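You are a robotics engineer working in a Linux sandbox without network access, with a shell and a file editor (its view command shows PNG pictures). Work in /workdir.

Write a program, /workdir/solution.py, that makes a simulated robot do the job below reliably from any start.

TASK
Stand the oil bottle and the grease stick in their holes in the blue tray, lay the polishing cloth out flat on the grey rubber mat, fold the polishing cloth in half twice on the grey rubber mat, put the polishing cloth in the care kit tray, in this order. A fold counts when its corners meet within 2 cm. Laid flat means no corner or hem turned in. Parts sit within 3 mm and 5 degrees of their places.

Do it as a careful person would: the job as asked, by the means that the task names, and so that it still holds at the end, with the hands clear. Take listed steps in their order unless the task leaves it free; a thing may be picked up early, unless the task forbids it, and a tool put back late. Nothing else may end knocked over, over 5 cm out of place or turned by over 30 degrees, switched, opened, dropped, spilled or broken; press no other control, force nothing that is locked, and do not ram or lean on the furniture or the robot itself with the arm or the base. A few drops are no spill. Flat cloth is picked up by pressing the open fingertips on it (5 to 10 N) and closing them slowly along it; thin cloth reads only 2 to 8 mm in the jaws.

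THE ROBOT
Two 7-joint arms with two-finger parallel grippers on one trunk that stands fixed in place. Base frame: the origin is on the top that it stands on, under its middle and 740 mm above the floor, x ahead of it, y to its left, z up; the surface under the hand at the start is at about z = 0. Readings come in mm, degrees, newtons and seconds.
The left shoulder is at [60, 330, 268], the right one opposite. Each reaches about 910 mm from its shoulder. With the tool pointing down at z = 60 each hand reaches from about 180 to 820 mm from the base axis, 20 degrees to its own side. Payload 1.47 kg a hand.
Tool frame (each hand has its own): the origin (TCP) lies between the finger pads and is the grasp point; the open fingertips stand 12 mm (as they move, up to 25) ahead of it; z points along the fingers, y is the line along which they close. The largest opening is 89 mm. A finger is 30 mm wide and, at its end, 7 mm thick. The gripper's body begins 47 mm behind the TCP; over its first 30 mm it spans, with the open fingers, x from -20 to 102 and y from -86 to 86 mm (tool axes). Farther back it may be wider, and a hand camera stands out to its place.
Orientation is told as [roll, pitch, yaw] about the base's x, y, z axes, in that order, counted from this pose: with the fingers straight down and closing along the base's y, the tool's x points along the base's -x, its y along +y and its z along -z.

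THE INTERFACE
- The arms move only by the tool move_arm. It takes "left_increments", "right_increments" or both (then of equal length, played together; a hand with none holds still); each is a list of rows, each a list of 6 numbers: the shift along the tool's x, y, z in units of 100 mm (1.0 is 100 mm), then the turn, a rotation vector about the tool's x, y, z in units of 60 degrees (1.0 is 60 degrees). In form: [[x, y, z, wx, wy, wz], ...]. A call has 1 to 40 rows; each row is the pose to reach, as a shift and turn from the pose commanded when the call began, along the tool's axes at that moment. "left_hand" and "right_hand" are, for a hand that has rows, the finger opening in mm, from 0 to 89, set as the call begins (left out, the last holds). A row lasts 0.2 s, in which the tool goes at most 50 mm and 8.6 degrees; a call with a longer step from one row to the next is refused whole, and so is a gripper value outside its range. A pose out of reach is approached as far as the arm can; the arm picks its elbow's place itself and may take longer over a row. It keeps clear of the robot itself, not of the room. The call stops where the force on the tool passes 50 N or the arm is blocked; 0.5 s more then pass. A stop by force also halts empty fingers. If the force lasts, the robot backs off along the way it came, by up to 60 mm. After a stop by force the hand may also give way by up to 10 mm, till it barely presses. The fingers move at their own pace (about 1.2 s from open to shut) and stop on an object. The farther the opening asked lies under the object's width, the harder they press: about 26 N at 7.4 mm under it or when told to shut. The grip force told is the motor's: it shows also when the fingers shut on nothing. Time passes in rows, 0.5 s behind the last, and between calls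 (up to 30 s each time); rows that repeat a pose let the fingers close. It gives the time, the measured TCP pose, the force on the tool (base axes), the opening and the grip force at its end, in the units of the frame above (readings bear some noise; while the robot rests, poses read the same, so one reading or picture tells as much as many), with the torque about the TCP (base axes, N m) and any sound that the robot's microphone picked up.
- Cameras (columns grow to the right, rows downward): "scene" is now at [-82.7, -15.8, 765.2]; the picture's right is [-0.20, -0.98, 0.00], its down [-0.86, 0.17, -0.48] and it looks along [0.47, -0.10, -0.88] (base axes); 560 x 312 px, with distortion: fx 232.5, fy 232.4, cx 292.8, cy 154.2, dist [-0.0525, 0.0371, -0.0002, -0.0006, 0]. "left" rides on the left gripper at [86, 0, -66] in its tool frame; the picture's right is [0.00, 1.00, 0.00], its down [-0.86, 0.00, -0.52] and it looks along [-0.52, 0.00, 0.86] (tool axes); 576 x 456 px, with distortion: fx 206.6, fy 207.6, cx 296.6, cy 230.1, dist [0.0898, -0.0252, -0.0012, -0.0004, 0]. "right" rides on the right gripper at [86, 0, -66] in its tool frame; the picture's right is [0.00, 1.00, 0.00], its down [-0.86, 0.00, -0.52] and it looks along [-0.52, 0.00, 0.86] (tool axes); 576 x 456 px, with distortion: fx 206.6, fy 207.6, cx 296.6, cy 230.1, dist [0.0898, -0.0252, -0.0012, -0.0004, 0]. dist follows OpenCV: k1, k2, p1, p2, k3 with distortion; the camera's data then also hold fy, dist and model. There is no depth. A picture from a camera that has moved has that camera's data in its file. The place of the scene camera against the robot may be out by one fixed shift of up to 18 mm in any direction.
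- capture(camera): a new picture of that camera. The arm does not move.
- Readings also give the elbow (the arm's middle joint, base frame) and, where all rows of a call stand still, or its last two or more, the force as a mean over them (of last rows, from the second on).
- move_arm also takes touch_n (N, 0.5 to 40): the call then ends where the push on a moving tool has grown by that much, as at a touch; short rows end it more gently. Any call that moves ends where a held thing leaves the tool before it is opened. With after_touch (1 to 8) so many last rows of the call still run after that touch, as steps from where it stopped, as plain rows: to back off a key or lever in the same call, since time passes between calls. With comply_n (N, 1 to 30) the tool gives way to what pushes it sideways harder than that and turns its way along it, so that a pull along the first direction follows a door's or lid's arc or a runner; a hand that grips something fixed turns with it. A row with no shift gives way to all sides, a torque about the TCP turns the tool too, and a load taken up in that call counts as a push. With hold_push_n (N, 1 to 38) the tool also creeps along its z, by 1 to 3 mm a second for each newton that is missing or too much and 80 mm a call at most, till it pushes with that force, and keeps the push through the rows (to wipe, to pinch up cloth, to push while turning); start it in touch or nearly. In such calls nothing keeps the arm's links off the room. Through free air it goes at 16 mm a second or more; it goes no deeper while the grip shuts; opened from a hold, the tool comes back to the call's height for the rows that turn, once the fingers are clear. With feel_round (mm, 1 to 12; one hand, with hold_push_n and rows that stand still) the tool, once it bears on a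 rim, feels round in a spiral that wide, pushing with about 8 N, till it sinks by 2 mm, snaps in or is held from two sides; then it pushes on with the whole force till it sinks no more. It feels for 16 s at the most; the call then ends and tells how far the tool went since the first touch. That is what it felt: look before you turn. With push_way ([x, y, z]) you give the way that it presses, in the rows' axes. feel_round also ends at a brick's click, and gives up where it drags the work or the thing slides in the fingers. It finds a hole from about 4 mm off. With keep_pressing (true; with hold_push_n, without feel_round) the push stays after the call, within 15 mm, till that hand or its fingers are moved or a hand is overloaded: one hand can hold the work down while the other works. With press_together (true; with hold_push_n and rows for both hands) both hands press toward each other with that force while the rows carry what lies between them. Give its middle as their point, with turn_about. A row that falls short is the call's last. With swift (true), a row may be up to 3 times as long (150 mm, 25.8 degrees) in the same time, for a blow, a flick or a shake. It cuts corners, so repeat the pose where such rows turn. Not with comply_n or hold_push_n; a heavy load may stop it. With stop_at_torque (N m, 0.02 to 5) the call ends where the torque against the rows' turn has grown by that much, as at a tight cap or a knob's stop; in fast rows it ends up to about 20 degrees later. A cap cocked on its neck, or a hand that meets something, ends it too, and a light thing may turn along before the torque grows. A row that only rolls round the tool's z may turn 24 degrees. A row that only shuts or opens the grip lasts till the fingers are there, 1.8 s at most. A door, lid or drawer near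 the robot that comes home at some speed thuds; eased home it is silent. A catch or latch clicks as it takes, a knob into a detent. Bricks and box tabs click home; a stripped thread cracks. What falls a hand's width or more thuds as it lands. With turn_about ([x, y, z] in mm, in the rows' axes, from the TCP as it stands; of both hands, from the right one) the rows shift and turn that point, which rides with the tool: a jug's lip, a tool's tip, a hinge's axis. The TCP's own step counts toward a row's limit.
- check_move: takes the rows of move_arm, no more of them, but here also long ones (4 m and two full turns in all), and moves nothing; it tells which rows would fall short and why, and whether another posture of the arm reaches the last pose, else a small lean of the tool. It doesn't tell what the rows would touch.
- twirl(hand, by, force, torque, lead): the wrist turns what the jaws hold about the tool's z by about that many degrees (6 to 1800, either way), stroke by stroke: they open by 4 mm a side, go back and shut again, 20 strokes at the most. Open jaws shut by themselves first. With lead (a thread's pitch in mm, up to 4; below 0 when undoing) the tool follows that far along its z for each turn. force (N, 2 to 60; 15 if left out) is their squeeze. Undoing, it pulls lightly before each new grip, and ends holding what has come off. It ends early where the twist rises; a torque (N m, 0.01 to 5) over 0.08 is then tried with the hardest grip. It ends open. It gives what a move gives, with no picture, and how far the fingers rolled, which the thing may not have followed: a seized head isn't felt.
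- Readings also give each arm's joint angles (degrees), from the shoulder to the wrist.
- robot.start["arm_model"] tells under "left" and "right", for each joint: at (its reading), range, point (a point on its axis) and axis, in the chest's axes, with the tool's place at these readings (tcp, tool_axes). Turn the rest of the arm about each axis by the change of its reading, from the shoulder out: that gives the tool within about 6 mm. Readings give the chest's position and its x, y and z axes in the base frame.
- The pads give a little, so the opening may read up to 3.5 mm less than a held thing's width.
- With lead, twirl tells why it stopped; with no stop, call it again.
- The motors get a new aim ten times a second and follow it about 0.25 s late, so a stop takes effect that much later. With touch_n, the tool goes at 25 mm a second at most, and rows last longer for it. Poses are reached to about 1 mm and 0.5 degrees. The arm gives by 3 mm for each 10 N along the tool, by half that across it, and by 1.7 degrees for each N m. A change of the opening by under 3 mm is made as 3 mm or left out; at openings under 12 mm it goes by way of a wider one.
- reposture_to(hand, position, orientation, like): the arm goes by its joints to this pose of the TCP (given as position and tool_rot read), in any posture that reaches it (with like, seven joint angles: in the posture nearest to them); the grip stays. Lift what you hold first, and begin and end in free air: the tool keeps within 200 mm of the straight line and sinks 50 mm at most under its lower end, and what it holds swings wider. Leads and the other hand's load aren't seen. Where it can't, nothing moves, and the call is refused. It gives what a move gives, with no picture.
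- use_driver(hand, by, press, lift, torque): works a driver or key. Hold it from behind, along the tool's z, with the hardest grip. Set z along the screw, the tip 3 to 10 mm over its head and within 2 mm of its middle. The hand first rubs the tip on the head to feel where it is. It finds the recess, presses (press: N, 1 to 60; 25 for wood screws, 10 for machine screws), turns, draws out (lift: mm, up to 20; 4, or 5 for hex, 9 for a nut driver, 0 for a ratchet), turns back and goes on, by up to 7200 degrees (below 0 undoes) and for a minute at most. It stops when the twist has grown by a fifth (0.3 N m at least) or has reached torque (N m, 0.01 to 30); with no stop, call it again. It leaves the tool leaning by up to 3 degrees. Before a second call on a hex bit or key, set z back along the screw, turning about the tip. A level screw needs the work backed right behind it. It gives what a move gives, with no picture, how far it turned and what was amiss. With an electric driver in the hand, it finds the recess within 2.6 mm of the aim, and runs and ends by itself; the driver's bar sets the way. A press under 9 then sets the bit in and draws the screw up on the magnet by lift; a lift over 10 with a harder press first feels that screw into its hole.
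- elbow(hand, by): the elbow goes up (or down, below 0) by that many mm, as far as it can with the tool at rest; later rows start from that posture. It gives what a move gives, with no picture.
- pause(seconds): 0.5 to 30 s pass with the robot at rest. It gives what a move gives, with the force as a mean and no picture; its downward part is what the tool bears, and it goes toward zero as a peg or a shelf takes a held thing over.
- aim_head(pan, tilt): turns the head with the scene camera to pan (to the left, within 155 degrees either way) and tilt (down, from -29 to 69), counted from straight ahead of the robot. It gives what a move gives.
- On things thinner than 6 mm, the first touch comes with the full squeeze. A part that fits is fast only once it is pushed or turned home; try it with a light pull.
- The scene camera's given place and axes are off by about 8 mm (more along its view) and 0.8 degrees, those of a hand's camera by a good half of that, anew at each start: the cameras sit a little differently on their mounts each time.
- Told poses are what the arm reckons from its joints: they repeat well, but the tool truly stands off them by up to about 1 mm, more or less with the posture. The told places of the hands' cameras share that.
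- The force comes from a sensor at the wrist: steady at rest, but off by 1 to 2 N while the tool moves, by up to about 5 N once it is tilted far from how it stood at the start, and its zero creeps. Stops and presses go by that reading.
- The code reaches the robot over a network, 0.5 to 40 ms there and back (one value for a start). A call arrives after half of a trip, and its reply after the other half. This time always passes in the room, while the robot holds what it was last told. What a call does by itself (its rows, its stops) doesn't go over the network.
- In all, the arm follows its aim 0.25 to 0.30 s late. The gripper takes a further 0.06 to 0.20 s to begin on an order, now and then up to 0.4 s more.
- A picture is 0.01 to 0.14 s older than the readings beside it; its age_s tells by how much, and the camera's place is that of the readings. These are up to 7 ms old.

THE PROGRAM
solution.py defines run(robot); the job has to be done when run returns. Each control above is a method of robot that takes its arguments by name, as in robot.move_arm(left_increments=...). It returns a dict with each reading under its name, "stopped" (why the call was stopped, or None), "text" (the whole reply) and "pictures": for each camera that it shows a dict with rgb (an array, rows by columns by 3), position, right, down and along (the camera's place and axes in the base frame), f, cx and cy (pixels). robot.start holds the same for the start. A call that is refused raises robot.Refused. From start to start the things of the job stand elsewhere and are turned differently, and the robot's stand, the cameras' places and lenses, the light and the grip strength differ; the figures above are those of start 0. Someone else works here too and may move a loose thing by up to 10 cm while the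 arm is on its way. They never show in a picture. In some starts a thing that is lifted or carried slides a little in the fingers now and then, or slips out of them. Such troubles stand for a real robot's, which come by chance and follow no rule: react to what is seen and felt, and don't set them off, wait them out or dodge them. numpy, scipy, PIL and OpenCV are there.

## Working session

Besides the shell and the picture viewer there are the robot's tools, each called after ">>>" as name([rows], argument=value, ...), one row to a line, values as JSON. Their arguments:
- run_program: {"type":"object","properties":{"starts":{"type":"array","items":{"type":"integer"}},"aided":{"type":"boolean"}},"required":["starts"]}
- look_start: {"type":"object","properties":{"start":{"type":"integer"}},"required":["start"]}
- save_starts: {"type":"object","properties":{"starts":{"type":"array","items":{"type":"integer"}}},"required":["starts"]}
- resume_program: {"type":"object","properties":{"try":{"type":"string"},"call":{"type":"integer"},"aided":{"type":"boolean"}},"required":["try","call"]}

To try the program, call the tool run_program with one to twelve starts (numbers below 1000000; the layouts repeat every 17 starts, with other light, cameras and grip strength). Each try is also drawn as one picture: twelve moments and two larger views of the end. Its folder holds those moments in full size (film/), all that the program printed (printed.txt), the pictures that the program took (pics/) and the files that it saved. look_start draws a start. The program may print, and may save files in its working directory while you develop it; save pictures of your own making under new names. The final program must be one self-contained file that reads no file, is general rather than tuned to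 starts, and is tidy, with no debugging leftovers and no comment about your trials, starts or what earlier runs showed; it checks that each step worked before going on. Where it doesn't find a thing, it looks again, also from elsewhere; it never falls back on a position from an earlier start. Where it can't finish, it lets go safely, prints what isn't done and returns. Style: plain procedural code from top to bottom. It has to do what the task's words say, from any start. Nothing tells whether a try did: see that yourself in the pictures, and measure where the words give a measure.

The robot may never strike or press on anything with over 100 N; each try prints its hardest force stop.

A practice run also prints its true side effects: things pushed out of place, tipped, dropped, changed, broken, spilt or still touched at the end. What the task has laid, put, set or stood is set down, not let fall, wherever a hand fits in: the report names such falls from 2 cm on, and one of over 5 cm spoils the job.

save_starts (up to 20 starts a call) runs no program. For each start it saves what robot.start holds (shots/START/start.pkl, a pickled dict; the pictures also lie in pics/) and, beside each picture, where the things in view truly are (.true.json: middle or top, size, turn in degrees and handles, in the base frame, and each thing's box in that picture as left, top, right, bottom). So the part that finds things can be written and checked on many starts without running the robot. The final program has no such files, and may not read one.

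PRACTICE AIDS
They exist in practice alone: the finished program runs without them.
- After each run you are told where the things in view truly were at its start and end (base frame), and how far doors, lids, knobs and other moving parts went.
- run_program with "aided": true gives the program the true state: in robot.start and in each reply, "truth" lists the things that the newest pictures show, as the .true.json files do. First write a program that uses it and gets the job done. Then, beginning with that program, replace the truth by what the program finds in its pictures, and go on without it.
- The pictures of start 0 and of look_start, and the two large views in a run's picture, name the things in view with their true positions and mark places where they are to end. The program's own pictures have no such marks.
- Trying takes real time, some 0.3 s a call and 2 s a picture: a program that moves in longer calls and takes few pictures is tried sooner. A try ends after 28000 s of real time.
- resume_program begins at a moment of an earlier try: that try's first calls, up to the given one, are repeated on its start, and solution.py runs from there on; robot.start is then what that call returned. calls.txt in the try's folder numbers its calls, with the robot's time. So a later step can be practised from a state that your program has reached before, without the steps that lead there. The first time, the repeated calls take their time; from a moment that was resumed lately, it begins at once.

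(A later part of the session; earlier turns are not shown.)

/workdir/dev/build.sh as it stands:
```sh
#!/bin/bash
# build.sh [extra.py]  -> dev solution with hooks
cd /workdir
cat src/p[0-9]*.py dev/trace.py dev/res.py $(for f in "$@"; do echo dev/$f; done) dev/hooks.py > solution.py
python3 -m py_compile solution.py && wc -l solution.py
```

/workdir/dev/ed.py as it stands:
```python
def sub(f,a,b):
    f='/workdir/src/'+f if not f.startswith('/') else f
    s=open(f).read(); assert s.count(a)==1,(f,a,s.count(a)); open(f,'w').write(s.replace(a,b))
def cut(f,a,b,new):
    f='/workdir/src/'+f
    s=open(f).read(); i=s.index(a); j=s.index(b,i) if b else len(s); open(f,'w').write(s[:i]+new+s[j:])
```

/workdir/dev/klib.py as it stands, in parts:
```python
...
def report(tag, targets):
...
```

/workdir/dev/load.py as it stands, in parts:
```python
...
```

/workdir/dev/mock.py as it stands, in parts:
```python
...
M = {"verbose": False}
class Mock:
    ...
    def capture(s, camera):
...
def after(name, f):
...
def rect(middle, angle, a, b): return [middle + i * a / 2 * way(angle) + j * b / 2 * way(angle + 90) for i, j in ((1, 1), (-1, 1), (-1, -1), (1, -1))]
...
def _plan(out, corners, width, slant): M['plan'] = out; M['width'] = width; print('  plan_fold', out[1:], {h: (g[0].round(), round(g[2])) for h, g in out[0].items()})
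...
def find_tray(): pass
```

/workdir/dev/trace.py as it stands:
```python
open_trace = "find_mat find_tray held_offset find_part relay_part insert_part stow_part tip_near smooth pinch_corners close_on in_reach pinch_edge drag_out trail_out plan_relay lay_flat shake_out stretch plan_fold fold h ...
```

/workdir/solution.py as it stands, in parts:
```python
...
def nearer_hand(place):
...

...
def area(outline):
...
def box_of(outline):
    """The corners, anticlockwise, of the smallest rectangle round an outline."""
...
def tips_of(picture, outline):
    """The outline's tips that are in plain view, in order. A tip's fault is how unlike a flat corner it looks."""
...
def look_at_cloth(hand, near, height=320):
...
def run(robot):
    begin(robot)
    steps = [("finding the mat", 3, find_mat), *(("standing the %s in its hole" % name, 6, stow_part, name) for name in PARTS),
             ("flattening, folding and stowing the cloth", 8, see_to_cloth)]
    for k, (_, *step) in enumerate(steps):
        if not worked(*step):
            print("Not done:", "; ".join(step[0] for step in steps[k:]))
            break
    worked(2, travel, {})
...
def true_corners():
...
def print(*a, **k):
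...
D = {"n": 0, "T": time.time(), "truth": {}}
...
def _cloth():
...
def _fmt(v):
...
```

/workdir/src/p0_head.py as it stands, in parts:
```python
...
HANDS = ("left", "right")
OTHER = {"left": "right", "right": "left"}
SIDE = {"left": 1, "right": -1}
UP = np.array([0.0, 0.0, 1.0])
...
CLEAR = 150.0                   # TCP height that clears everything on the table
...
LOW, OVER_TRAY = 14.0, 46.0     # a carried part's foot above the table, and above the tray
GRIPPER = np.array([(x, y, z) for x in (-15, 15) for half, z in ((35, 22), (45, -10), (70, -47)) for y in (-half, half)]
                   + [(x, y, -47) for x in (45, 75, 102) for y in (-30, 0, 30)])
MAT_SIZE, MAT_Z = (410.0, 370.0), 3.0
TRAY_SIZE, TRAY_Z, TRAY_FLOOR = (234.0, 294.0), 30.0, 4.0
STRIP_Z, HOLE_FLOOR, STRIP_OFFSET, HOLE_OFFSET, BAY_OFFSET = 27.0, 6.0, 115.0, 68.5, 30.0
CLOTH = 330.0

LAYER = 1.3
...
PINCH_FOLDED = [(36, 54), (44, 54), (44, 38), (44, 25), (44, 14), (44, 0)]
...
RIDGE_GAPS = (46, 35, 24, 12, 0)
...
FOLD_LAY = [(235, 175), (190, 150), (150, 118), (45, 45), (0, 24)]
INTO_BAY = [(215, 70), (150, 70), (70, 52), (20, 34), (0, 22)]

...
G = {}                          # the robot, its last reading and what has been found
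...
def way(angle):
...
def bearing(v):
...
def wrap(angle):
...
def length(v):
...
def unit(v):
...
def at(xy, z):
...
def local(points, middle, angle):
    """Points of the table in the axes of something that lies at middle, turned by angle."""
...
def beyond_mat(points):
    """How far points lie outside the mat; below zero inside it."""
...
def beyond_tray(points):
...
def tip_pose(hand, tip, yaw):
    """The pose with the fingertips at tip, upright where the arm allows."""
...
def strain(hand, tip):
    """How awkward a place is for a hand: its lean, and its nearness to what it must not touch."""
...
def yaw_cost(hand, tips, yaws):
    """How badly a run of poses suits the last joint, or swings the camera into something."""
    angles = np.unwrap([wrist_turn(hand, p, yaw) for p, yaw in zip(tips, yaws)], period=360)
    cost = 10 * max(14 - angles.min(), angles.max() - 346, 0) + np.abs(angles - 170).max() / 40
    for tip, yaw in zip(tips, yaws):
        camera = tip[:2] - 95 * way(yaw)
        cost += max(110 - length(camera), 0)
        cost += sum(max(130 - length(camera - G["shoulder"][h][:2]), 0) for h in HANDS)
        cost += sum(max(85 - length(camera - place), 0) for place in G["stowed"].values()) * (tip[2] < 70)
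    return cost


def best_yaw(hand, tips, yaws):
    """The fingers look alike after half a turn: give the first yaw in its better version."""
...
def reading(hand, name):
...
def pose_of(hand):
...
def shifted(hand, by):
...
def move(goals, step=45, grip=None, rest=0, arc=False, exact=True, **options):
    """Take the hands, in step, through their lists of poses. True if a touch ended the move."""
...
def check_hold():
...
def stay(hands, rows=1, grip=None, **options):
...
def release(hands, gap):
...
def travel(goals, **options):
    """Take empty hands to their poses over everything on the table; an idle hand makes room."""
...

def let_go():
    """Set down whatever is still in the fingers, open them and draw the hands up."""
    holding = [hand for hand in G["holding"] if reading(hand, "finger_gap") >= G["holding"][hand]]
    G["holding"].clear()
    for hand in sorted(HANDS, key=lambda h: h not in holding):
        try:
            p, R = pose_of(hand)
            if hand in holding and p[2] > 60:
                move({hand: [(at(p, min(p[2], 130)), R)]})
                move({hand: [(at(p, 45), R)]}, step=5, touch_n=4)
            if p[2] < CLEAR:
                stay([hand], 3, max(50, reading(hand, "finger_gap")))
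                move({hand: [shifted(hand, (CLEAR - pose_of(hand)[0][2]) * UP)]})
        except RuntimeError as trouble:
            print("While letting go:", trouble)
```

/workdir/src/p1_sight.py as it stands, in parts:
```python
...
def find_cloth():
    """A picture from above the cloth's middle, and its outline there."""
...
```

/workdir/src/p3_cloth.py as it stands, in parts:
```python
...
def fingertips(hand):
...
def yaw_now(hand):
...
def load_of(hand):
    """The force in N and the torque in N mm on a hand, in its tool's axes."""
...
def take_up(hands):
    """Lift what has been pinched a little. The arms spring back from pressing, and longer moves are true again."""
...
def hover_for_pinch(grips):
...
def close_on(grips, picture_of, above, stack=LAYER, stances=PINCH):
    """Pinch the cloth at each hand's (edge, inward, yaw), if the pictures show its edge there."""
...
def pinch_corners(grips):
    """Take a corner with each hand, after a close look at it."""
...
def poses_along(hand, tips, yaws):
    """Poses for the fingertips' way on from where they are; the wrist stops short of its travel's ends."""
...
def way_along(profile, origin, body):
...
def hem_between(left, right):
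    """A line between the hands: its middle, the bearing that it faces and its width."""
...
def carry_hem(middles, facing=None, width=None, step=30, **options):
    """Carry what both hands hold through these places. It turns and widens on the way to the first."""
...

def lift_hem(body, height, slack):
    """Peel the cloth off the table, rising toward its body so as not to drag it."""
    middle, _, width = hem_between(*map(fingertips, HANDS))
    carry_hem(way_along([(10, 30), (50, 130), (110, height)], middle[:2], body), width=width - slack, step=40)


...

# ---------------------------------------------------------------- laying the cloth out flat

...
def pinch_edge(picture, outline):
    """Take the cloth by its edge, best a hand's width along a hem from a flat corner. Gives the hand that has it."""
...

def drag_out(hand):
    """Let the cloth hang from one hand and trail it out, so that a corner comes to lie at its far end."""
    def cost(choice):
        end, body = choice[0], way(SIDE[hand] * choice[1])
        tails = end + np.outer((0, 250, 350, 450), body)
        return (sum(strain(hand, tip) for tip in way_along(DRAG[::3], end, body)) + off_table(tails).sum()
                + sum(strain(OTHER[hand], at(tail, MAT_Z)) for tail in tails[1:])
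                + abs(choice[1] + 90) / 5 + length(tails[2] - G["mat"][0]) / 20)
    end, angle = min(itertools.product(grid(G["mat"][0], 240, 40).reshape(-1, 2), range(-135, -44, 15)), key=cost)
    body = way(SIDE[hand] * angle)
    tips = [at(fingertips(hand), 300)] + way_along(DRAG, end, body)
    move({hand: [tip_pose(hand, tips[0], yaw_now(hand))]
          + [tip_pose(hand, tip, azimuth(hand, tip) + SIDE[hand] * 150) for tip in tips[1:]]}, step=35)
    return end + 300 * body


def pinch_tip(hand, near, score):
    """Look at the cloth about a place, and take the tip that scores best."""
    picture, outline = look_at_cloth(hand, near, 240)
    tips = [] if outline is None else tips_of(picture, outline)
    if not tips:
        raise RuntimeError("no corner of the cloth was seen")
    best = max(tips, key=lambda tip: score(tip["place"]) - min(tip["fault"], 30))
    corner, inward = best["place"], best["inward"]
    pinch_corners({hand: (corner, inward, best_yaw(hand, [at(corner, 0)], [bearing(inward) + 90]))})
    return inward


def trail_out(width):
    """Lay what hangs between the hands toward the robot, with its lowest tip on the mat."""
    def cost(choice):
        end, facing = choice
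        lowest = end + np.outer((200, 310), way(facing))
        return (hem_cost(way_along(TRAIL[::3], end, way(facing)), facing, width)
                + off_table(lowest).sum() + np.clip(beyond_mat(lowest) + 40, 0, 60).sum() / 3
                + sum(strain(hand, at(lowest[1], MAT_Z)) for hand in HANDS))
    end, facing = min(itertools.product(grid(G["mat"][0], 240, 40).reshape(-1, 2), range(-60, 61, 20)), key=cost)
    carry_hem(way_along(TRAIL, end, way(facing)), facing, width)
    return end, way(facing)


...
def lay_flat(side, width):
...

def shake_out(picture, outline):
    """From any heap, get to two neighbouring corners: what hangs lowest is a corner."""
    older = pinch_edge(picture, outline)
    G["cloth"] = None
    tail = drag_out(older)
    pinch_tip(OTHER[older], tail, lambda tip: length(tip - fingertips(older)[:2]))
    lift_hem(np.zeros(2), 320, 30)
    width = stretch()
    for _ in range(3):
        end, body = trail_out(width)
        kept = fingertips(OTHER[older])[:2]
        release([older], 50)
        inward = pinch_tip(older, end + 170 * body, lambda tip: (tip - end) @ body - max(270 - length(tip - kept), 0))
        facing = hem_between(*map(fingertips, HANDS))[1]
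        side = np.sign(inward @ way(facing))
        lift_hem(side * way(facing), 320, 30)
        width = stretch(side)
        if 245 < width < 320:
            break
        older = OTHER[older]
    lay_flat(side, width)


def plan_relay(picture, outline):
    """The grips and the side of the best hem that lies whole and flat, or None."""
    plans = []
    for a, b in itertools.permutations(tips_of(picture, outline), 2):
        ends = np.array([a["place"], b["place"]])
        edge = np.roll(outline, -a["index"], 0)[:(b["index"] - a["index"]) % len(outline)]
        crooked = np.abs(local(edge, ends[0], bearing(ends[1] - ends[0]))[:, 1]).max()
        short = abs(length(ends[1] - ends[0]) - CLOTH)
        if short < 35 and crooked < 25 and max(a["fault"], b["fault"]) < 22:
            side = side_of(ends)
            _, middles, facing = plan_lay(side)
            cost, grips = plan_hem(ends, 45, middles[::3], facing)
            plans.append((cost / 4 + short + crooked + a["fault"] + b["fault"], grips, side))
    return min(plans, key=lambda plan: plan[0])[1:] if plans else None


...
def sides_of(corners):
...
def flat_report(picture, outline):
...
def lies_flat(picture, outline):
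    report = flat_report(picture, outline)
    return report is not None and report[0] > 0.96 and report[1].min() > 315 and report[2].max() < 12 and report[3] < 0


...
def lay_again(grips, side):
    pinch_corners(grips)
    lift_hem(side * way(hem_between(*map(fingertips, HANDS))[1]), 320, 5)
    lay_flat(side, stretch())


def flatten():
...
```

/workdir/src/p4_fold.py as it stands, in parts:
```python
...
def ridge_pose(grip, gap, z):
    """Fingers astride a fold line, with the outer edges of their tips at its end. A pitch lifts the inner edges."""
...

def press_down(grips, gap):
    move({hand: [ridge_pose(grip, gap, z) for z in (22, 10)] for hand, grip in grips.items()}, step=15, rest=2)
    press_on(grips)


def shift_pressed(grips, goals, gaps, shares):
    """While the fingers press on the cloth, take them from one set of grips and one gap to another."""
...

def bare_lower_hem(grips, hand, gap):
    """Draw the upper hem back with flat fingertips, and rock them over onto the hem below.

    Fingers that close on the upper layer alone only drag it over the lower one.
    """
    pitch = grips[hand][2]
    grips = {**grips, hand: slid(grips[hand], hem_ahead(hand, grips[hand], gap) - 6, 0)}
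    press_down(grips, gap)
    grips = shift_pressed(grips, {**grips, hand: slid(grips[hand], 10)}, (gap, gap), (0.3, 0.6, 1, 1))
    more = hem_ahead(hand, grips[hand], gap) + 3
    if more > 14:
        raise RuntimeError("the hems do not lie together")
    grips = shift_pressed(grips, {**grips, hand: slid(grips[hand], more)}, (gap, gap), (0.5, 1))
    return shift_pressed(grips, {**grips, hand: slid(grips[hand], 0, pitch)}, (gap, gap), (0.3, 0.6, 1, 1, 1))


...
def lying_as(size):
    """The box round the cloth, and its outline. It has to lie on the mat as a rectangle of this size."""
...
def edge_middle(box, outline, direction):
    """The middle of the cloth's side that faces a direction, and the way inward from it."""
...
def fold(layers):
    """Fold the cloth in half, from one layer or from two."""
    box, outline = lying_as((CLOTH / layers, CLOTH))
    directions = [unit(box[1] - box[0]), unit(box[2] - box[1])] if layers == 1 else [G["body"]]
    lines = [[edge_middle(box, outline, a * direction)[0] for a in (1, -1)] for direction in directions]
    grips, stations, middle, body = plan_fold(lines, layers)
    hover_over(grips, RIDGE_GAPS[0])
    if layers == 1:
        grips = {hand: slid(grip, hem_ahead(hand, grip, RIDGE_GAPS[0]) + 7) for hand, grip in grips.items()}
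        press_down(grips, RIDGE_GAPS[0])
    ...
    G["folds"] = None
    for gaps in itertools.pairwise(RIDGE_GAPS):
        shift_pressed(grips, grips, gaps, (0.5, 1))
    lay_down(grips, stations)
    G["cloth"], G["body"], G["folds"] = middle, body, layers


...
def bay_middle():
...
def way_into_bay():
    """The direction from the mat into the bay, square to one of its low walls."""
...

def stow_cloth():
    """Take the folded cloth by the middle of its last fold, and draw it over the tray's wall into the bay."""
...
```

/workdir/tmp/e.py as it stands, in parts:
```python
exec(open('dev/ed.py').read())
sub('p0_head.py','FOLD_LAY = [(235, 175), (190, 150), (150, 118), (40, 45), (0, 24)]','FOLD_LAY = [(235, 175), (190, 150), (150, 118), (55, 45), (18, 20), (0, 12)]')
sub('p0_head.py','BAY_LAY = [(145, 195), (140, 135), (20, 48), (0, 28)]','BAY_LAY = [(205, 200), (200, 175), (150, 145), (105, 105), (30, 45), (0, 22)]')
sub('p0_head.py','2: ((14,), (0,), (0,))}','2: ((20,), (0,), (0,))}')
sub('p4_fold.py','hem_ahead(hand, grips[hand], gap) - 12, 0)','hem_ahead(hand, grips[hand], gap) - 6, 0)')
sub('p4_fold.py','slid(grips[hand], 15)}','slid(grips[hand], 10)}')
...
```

```bash
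cd /workdir
python3 - <<'E'
exec(open('dev/ed.py').read())
sub('p0_head.py','INTO_BAY = [(215, 70), (150, 70), (70, 52), (20, 34), (0, 22)]','INTO_BAY = [(215, 56), (150, 56), (70, 46), (20, 32), (0, 22)]')
sub('p0_head.py','BAY_OFFSET = 27.0, 6.0, 115.0, 68.5, 30.0\nCLOTH = 330.0','BAY_OFFSET = 27.0, 6.0, 115.0, 68.5, 30.0\nBAY, CLOTH = 224.0, 330.0')
sub('p0_head.py','''GRIPPER = np''','''APART = 225.0                   # hands this far apart cannot meet, however they are turned
GRIPPER = np''')
cut('p0_head.py','def let_go():',None,'''def let_go():
    """Set down whatever is still in the fingers, open them and draw the hands up."""
    holding = [hand for hand in G["holding"] if reading(hand, "finger_gap") >= G["holding"][hand]]
    G["holding"].clear()

    def to_height(hands, z, **options):
        if hands:
            move({hand: [(at(pose_of(hand)[0], z), pose_of(hand)[1])] for hand in hands}, exact=False, **options)

    def open_and_leave(hand):
        if pose_of(hand)[0][2] < CLEAR:
            stay([hand], 3, max(50, reading(hand, "finger_gap")))
            to_height([hand], CLEAR)

    steps = [lambda: to_height([hand for hand in holding if pose_of(hand)[0][2] > 130], 130),
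             lambda: to_height([hand for hand in holding if pose_of(hand)[0][2] > 60], 45, step=5, touch_n=4),
             *(lambda hand=hand: open_and_leave(hand) for hand in HANDS)]
    for step in steps:
        try:
            step()
        except RuntimeError as trouble:
            print("While letting go:", trouble)
''')
cut('p3_cloth.py','def lift_hem(','# ---------------------------------------------------------------- laying the cloth out flat','''def lift_hem(body, slack):
    """Peel the cloth off the table, rising toward its body so as not to drag it."""
    middle, _, width = hem_between(*map(fingertips, HANDS))
    carry_hem(way_along([(20, 45), (50, 130), (110, 320)], middle[:2], body), width=max(width - slack, min(width, APART)), step=40)


def stretch():
    """Draw the hands apart, in front of the robot, until the cloth between them is taut. Gives their distance."""
    middle = at(np.mean([G["shoulder"][hand] for hand in HANDS], 0)[:2] + (340, 0), 340)
    carry_hem([middle], 0, rest=2)
    if not carry_hem([middle], 0, 470, step=5, touch_n=3):
        raise RuntimeError("the cloth did not come taut")
    check_hold()
    return hem_between(*map(fingertips, HANDS))[2] - 8


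def square_hands(side, width):
    """Turn each hand to suit a corner of the hem that they hold, with the cloth's body on this side of it."""
    carry_hem([hem_between(*map(fingertips, HANDS))[0]], width=width - 12)
    move({hand: poses_along(hand, [fingertips(hand)], [bearing((side, -SIDE[hand])) - G["inward"][hand]]) for hand in HANDS})


''')
sub('p3_cloth.py','''def drag_out(hand):''','''def pinch_top(outline):
    """Take only the top layer of folded cloth, off its middle. Gives the hand that has it."""
    box = box_of(outline)
    spot = box.mean(0) + G["dice"].choice((-1, 1), 2) * (0.22, 0.1) @ (box[1:3] - box[:2])
    hand, along = nearer_hand(spot), bearing(box[1] - box[0])
    grips = {hand: (spot - 15 * way(along), way(along), 0, best_yaw(hand, [at(spot, 0)], [along]) - along)}
    travel({hand: ridge_pose(grips[hand], RIDGE_GAPS[0], 70)}, grip=RIDGE_GAPS[0])
    press_down(grips, RIDGE_GAPS[0], 20)
    close_ridge(grips)
    take_up(grips)
    return hand


def drag_out(hand):''')
cut('p3_cloth.py','def pinch_tip(','def trail_out(','''def pinch_tip(hand, near, score):
    """Look at the cloth about a place, and take the tip that scores best among those clear of the other hand."""
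    picture, outline = look_at_cloth(hand, near, 240)
    tips = [] if outline is None else tips_of(picture, outline)
    tips = [tip for tip in tips if length(tip["place"] + 30 * tip["inward"] - fingertips(OTHER[hand])[:2]) > APART - 25]
    if not tips:
        raise RuntimeError("no free corner of the cloth was seen")
    best = max(tips, key=lambda tip: score(tip["place"]) - min(tip["fault"], 30))
    corner, inward = best["place"], best["inward"]
    pinch_corners({hand: (corner, inward, best_yaw(hand, [at(corner + 30 * inward, 0)], [bearing(inward) + 90]))})
    return inward


''')
sub('p0_head.py','''        cost += sum(max(85 - length(camera - place), 0) for place in G["stowed"].values()) * (tip[2] < 70)
''','''        cost += sum(max(85 - length(camera - place), 0) for place in G["stowed"].values()) * (tip[2] < 70)
        if OTHER[hand] in G["holding"]:
            cost += max(170 - length(camera - pose_of(OTHER[hand])[0][:2]), 0)
''')
cut('p3_cloth.py','def shake_out(','def plan_relay(','''def shake_out(picture, outline):
    """From any heap, get to two neighbouring corners: what hangs lowest is a corner."""
    folded = area(outline) > 0.85 * area(box_of(outline)) and area(outline) < 0.6 * CLOTH ** 2
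    older = pinch_top(outline) if folded else pinch_edge(picture, outline)
    G["cloth"] = None
    tail = drag_out(older)
    pinch_tip(OTHER[older], tail, lambda tip: length(tip - fingertips(older)[:2]))
    lift_hem(np.zeros(2), 30)
    width = stretch()
    for _ in range(3):
        end, body = trail_out(width)
        kept = fingertips(OTHER[older])[:2]
        release([older], 50)
        inward = pinch_tip(older, end + 170 * body, lambda tip: (tip - end) @ body - max(270 - length(tip - kept), 0))
        facing = hem_between(*map(fingertips, HANDS))[1]
        side = np.sign(inward @ way(facing))
        lift_hem(side * way(facing), 30)
        width = stretch()
        if 240 < width < 320:
            square_hands(side, width)
            return lay_flat(side, stretch())
        older = OTHER[older]
    trail_out(width)
    release(HANDS, 50)


''')
sub('p3_cloth.py','''[1]), 320, 5)''','''[1]), 5)''')
sub('p3_cloth.py','report[2].max() < 12 and report[3] < 0','report[2].max() < 15 and report[3] < 3')
sub('p4_fold.py','''def press_down(grips, gap):
    move({hand: [ridge_pose(grip, gap, z) for z in (22, 10)] for hand, grip in grips.items()}, step=15, rest=2)''','''def press_down(grips, gap, above=10):
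    move({hand: [ridge_pose(grip, gap, above + rise) for rise in (12, 0)] for hand, grip in grips.items()}, step=15, rest=2)''')
sub('p4_fold.py','''def bare_lower_hem(''','''def close_ridge(grips):
    for gaps in itertools.pairwise(RIDGE_GAPS):
        shift_pressed(grips, grips, gaps, (0.5, 1))


def bare_lower_hem(''')
sub('p4_fold.py','''    for gaps in itertools.pairwise(RIDGE_GAPS):
        shift_pressed(grips, grips, gaps, (0.5, 1))
    lay_down''','''    close_ridge(grips)
    lay_down''')
cut('p4_fold.py','def stow_cloth():',None,'''def draw_into_bay(edge, inward):
    """Take the folded cloth by the middle of its last fold, and draw it low over the tray's wall."""
    entry = way_into_bay()
    tips = [at(edge + 20 * inward, 40), *way_along(INTO_BAY, bay_middle() + 56 * entry, -entry)]
    turns = np.r_[0, np.full(len(INTO_BAY), wrap(bearing(-entry) - bearing(inward)))]
    grips = {"left": (edge, inward, best_yaw("left", tips, bearing(inward) + 90 + turns))}
    hover_for_pinch(grips)
    close_on(grips, {"left": capture("left")}, 16, 4 * LAYER, PINCH_FOLDED)
    G["body"] = unit(inward - entry)
    move({"left": poses_along("left", tips, yaw_now("left") + turns)}, step=20, rest=1)
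    release(["left"], 45)
    move({"left": [shifted("left", 70 * UP)]})
    G["cloth"], G["body"] = bay_middle(), -entry


def stow_cloth():
    for _ in range(3):
        find_tray()
        box, outline = lying_as((CLOTH / 2, CLOTH / 2))
        if np.abs(local(outline, bay_middle(), G["tray"][1])).max() < BAY / 2:
            return
        draw_into_bay(*edge_middle(box, outline, -G["body"]))
    raise RuntimeError("the cloth did not come to lie in the tray")
''')
E
cat > dev/x4.py <<'E'
LIMIT = 700
def pairs():
    c = true_corners(); return "pairs " + " ".join("%.0f" % v for v in sorted(length(c[i] - c[j]) for i in range(4) for j in range(i))[:6])
def offs(c, body):
    c = c[np.argsort(c[:, 2])]; l = local(c, c[0, :2], bearing(body))
    return " ".join("(%3.0f %3.0f z%2.0f)" % (*p, z) for p, z in zip(l, c[:, 2])) + " max %.0f" % max(length(a - b) for a in c for b in c)
def groups():
    c = true_corners()
    if G["folds"] == 2: return [c]
    c = c[np.argsort(c[:, :2] @ way(bearing(G["body"]) + 90))]; return [c[:2], c[2:]]
def peek():
    for c in groups():
        corner = c[:, :2].mean(0); mid = np.array(D["truth"]["polishing cloth"]["centre"][:2]); across = way(bearing(G["body"]) + 90)
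        inward = unit(-G["body"] + np.sign((mid - corner) @ across) * across); tip = at(corner - 10 * inward, 50 if beyond_tray(corner) > 60 else 70)
        hand = min(HANDS, key=lambda h: strain(h, tip) + yaw_cost(h, [tip], [bearing(inward)]))
        if strain(hand, tip) + yaw_cost(hand, [tip], [bearing(inward)]) < 30:
            travel({hand: tip_pose(hand, tip, bearing(inward))}, grip=89, exact=False); capture(hand)
def _after(name, text, then=None):
    f = globals()[name]
    def _w(*a, **k):
        if G["reading"]["t"] > LIMIT and name in ("shake_out", "lay_again"): raise SystemError("time")
        out = f(*a, **k)
        print(text(*a), "t%.0f" % G["reading"]["t"], _cloth())
        if then: then()
        return out
    globals()[name] = _w
_after("shake_out", lambda *a: "# shaken")
_after("lay_again", lambda *a: "# relaid")
_after("lies_flat", lambda p, o: "# FLAT? " + _fmt(flat_report(p, o)))
_after("flatten", lambda: "# FLAT sides %s z %s" % (sides_of(true_corners()).round(), true_corners()[:, 2]))
_after("fold", lambda n: "# FOLD%d " % n + " | ".join(offs(c, G["body"]) for c in groups()), peek)
_after("draw_into_bay", lambda *a: "# DRAWN " + offs(true_corners(), G["body"]))
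_after("stow_cloth", lambda: "# STOWED")
E
cat > dev/sum.py <<'E'
# sum.py run [starts] -> the story of each start
import sys,glob,re
for f in sorted(glob.glob('/workdir/runs/%s_start*/log.txt'%sys.argv[1]),key=lambda f:int(re.findall(r'start(\d+)',f)[0])):
    s=re.findall(r'start(\d+)',f)[0]
    if len(sys.argv)>2 and s not in sys.argv[2:]: continue
    out=[]
    for l in open(f):
        l=l.rstrip()
        if l.startswith('# FLAT?'): continue
        if l.startswith(('# shaken','# relaid')): out.append('%s%s'%(l[2],re.findall(r'open \d(\.\d+)',l)[0] if ' open 1' not in l else '1.0'))
        elif l.startswith('#'): out.append('\n   '+re.sub(r' +',' ',re.sub(r' C \[\[.*?\]\]','',l[2:])))
        elif l.startswith(('Trouble','Not done','While','CRASH','@')): out.append('[%s]'%l.replace('Trouble: the ','')[:70])
    print('==',s,' '.join(out))
E
sed -i 's/ stow_cloth"/ stow_cloth pinch_top draw_into_bay"/' dev/trace.py; dev/build.sh x4.py; cat dev/mock.py | head -70; cat tmp/t4.py; python3 -m pyflakes solution.py 2>&1 | head
```

```text
1835 solution.py
# offline smoke test: kinematic robot, flat-shaded pictures, scripted cloth polygon in M["cloth"]
exec(open('/workdir/dev/load.py').read())
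M = {"verbose": False}
class Mock:
    class Refused(Exception): pass
    def __init__(s, folder):
        d = pickle.load(open(sorted(glob.glob(folder + '/v*.pkl'))[-1], 'rb'))
        s.start = shot(0)[0]; begin(s); G.update(d['G']); G['robot'] = s; G['holding'] = {}
        G['mount'] = {c: np.zeros(6) for c in G['mount']}; G['gain'] = {c: np.ones(3) for c in G['gain']}
        G['stowed'] = {n: hole_of(n) for n in PARTS}; s.r = dict(s.start, stopped=None); s.rays = {}
    def move_arm(s, **k):
        r = dict(s.r, stopped=None); G['reading'] = s.r
        for h in HANDS:
            rows = k.get(h + '_increments')
            if not rows: continue
            rows = np.array(rows); assert len(rows) <= 40
            p, R = pose_of(h)
            ps = [(p, R)] + [(p + R @ x[:3] * 100, R @ turn(x[3:] * 60)) for x in rows]
            st = np.array([increment(a, b) for a, b in zip(ps, ps[1:])])
            assert length(st[:, :3]).max() < 0.5 and length(st[:, 3:]).max() * 60 < 8.6, st
            if 'touch_n' in k: ps = ps[:-1]; r['stopped'] = 'touch'
            if 'touch_n' in k and len(k.get('right_increments', [])) and len(k.get('left_increments', [])):
                ps = [(at((p[0], SIDE[h] * M['taut'].pop(0) / 2), p[2]), R)]
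            p, R = ps[-1]
            if 'hold_push_n' in k: p = at(p, 28)
            over = max(overreach(h, *x) for x in ps)
            r[h + '_position'] = p; r[h + '_tool_rot'] = Rotation.from_matrix(R @ TOOL_DOWN).as_euler('xyz', degrees=True)
            r[h + '_joint angles'] = [0] * 6 + [wrist_turn(h, p, r[h + '_tool_rot'][2]) - 180]
            if h + '_hand' in k: r[h + '_finger_gap'] = max(k[h + '_hand'], M.get('gap', 4.5))
            if M['verbose'] or over > 5: print(sys._getframe(3).f_code.co_name, h[0], p.round(), r[h + '_tool_rot'].round(), 'J7 %.0f' % r[h + '_joint angles'][6], 'OVER %.0f' % over if over > 5 else '')
        s.r = r
        return r
    def capture(s, camera):
        pic = dict(s.start['pictures'][camera])
        if camera != 'scene':
            p, R = pose_of(camera)
            pic.update(position=p + R @ [86, 0, -66], right=R[:, 1], down=R @ [-.857, 0, -.515], along=R @ [-.515, 0, .857])
        H, W = pic['rgb'].shape[:2]
        if camera not in s.rays:
            uv = np.stack(np.meshgrid(np.arange(W), np.arange(H)), -1).reshape(-1, 1, 2).astype(float)
            xy = cv2.undistortPoints(uv, np.array([[pic['f'], 0, pic['cx']], [0, pic['fy'], pic['cy']], [0, 0, 1]]), np.array(pic['dist'])).reshape(H, W, 2)
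            s.rays[camera] = at(xy, 1)
        ray = s.rays[camera] @ np.array([pic['right'], pic['down'], pic['along']])
        hit = np.array(pic['position'])[:2] + ray[..., :2] * ((4 - pic['position'][2]) / np.minimum(ray[..., 2:], -1e-3))
        rgb = np.zeros((H, W, 3), np.uint8) + np.uint8([35, 85, 70])
        rgb[beyond_mat(hit) < 0] = (130, 135, 140); rgb[beyond_tray(hit) < 0] = (20, 70, 150)
        poly = np.array(M['cloth'], float); poly = poly[::1 if area(poly) > 0 else -1]
        inside = np.all([(hit - a) @ ((b - a)[::-1] * (-1, 1)) > 0 for a, b in zip(poly, np.roll(poly, -1, 0))], 0)
        rgb[inside] = (190, 160, 40)
        return {'pictures': {camera: dict(pic, rgb=rgb)}}
def after(name, f):
    g = globals()[name]
    def w(*a, **k):
        out = g(*a, **k); f(out, *a); return out
    globals()[name] = w
def rect(middle, angle, a, b): return [middle + i * a / 2 * way(angle) + j * b / 2 * way(angle + 90) for i, j in ((1, 1), (-1, 1), (-1, -1), (1, -1))]
def _drag(out, hand):
    p = fingertips(hand)[:2]; e = unit(out - p); n = e[::-1] * (-1, 1)
    M['cloth'] = [p, p + 280 * e + 70 * n, p + 370 * e, p + 280 * e - 70 * n]
def _trail(out, w):
    l, r = (fingertips(h)[:2] for h in HANDS); M['cloth'] = [l, r, r + 290 * out[1] + 150 * unit(l - r)]
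after('drag_out', _drag); after('trail_out', _trail)
after('lay_flat', lambda *a: M.update(cloth=rect(*G['mat'], 330, 330)))
def _plan(out, corners, width, slant): M['plan'] = out; M['width'] = width; print('  plan_fold', out[1:], {h: (g[0].round(), round(g[2])) for h, g in out[0].items()})
after('plan_fold', _plan)
def _lift(*a):
    if M.get('plan'):
        _, side, hem, facing = M.pop('plan'); M['cloth'] = rect(hem + side * 82.5 * way(facing), facing, 165, M['width'])
after('lift_hem', _lift)
def find_tray(): pass
exec(open('/workdir/dev/mock.py').read())
for f in ('runs/039_start4','runs/039_start2'):
    Mock(f); M.update(cloth=rect(np.array([200,-150]),10,220,200),taut=[350,350]+[280]*20); M['verbose']=False
    T=time.time()
    flatten(); print(flat_report(*find_cloth()), time.time()-T)
    grips,side=plan_relay(*find_cloth()); print(grips,side)
    fold(1,45); fold(2,25); print(G['loose'],time.time()-T); stow_cloth()
python3.13: No module named pyflakes
```

```bash
cd /workdir && python3 - <<'E'
s=open('dev/mock.py').read()
s=s[:s.index('def _plan(out')]+'''
def press_on(hands): G["unloaded"] = {hand: load_of(hand) for hand in hands}
def in_reach(goals): return True
def hem_ahead(*a): return 0
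def find_tray(): pass
after('fold', lambda out, n: M.update(cloth=rect(G['cloth'], bearing(G['body']), 165, 330 / n)))
after('draw_into_bay', lambda *a: M.update(cloth=rect(G['cloth'], bearing(G['body']), 165, 165)))
'''
open('dev/mock.py','w').write(s)
E
cat > tmp/t4.py <<'E'
exec(open('/workdir/dev/mock.py').read())
for f in ('runs/051_start4','runs/051_start2','runs/051_start3'):
    Mock(f); G['folds']=None; G['cloth']=None; M.update(cloth=rect(np.array([200,-150]),10,220,200),taut=[350,350]+[280]*20); M['verbose']=False
    T=time.time()
    flatten(); print(flat_report(*find_cloth()), time.time()-T)
    lay_again(*plan_relay(*find_cloth()))
    fold(1); fold(2); print(time.time()-T); stow_cloth(); let_go()
E
python3 tmp/t4.py
```

```text
(np.float64(0.9951876234671373), array([329.02, 328.99, 328.73, 329.02]), array([1.75, 1.91, 2.63, 3.02]), np.float64(-19.67457888856154)) 2.890864133834839
5.736692905426025
travel_together r [ 186. -198.   93.] [  0.   0. -80.] J7 -54 OVER 61
press_down r [ 186. -198.   43.] [  0.   0. -80.] J7 -54 OVER 61
shift_pressed r [ 186. -198.   28.] [  0.   0. -80.] J7 -54 OVER 61
shift_pressed r [ 186. -198.   28.] [  0.   0. -80.] J7 -54 OVER 61
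shift_pressed r [ 186. -198.   28.] [  0.   0. -80.] J7 -54 OVER 61
shift_pressed r [ 186. -198.   28.] [  0.   0. -80.] J7 -54 OVER 61
take_up r [ 186. -198.   42.] [  0.   0. -80.] J7 -54 OVER 61
drag_out r [ 660. -237.   58.] [   0.    0. -141.] J7 -30 OVER 61
(np.float64(0.9954063362099168), array([329.1 , 329.07, 329.4 , 329.54]), array([2.06, 2.2 , 2.41, 2.73]), np.float64(-19.53910638472132)) 3.925389528274536
7.063920736312866
travel_together r [ 186. -198.   93.] [  0.   0. -80.] J7 -54 OVER 61
press_down r [ 186. -198.   43.] [  0.   0. -80.] J7 -54 OVER 61
shift_pressed r [ 186. -198.   28.] [  0.   0. -80.] J7 -54 OVER 61
shift_pressed r [ 186. -198.   28.] [  0.   0. -80.] J7 -54 OVER 61
shift_pressed r [ 186. -198.   28.] [  0.   0. -80.] J7 -54 OVER 61
shift_pressed r [ 186. -198.   28.] [  0.   0. -80.] J7 -54 OVER 61
take_up r [ 186. -198.   42.] [  0.   0. -80.] J7 -54 OVER 61
drag_out r [492.  32. 121.] [   0.    2. -111.] J7 -29 OVER 61
(np.float64(0.9940537171754079), array([328.84, 328.69, 328.91, 328.94]), array([3.36, 1.62, 2.68, 2.37]), np.float64(-19.56494687313497)) 3.3741226196289062
6.607386589050293
```

```bash
cd /workdir && python3 - <<'E'
exec(open('dev/ed.py').read())
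sub('p3_cloth.py','''    folded = area(outline) > 0.85 * area(box_of(outline)) and area(outline) < 0.6 * CLOTH ** 2
''','''    folded = 0.8 * area(box_of(outline)) < area(outline) < 0.62 * CLOTH ** 2 and beyond_mat(outline).max() < 30
''')
sub('p3_cloth.py','''    hand, along = nearer_hand(spot), bearing(box[1] - box[0])
''','''    hand, along = min(HANDS, key=lambda hand: strain(hand, at(spot, MAT_Z))), bearing(box[1] - box[0])
''')
E
dev/build.sh x4.py
```

```text
1835 solution.py
```

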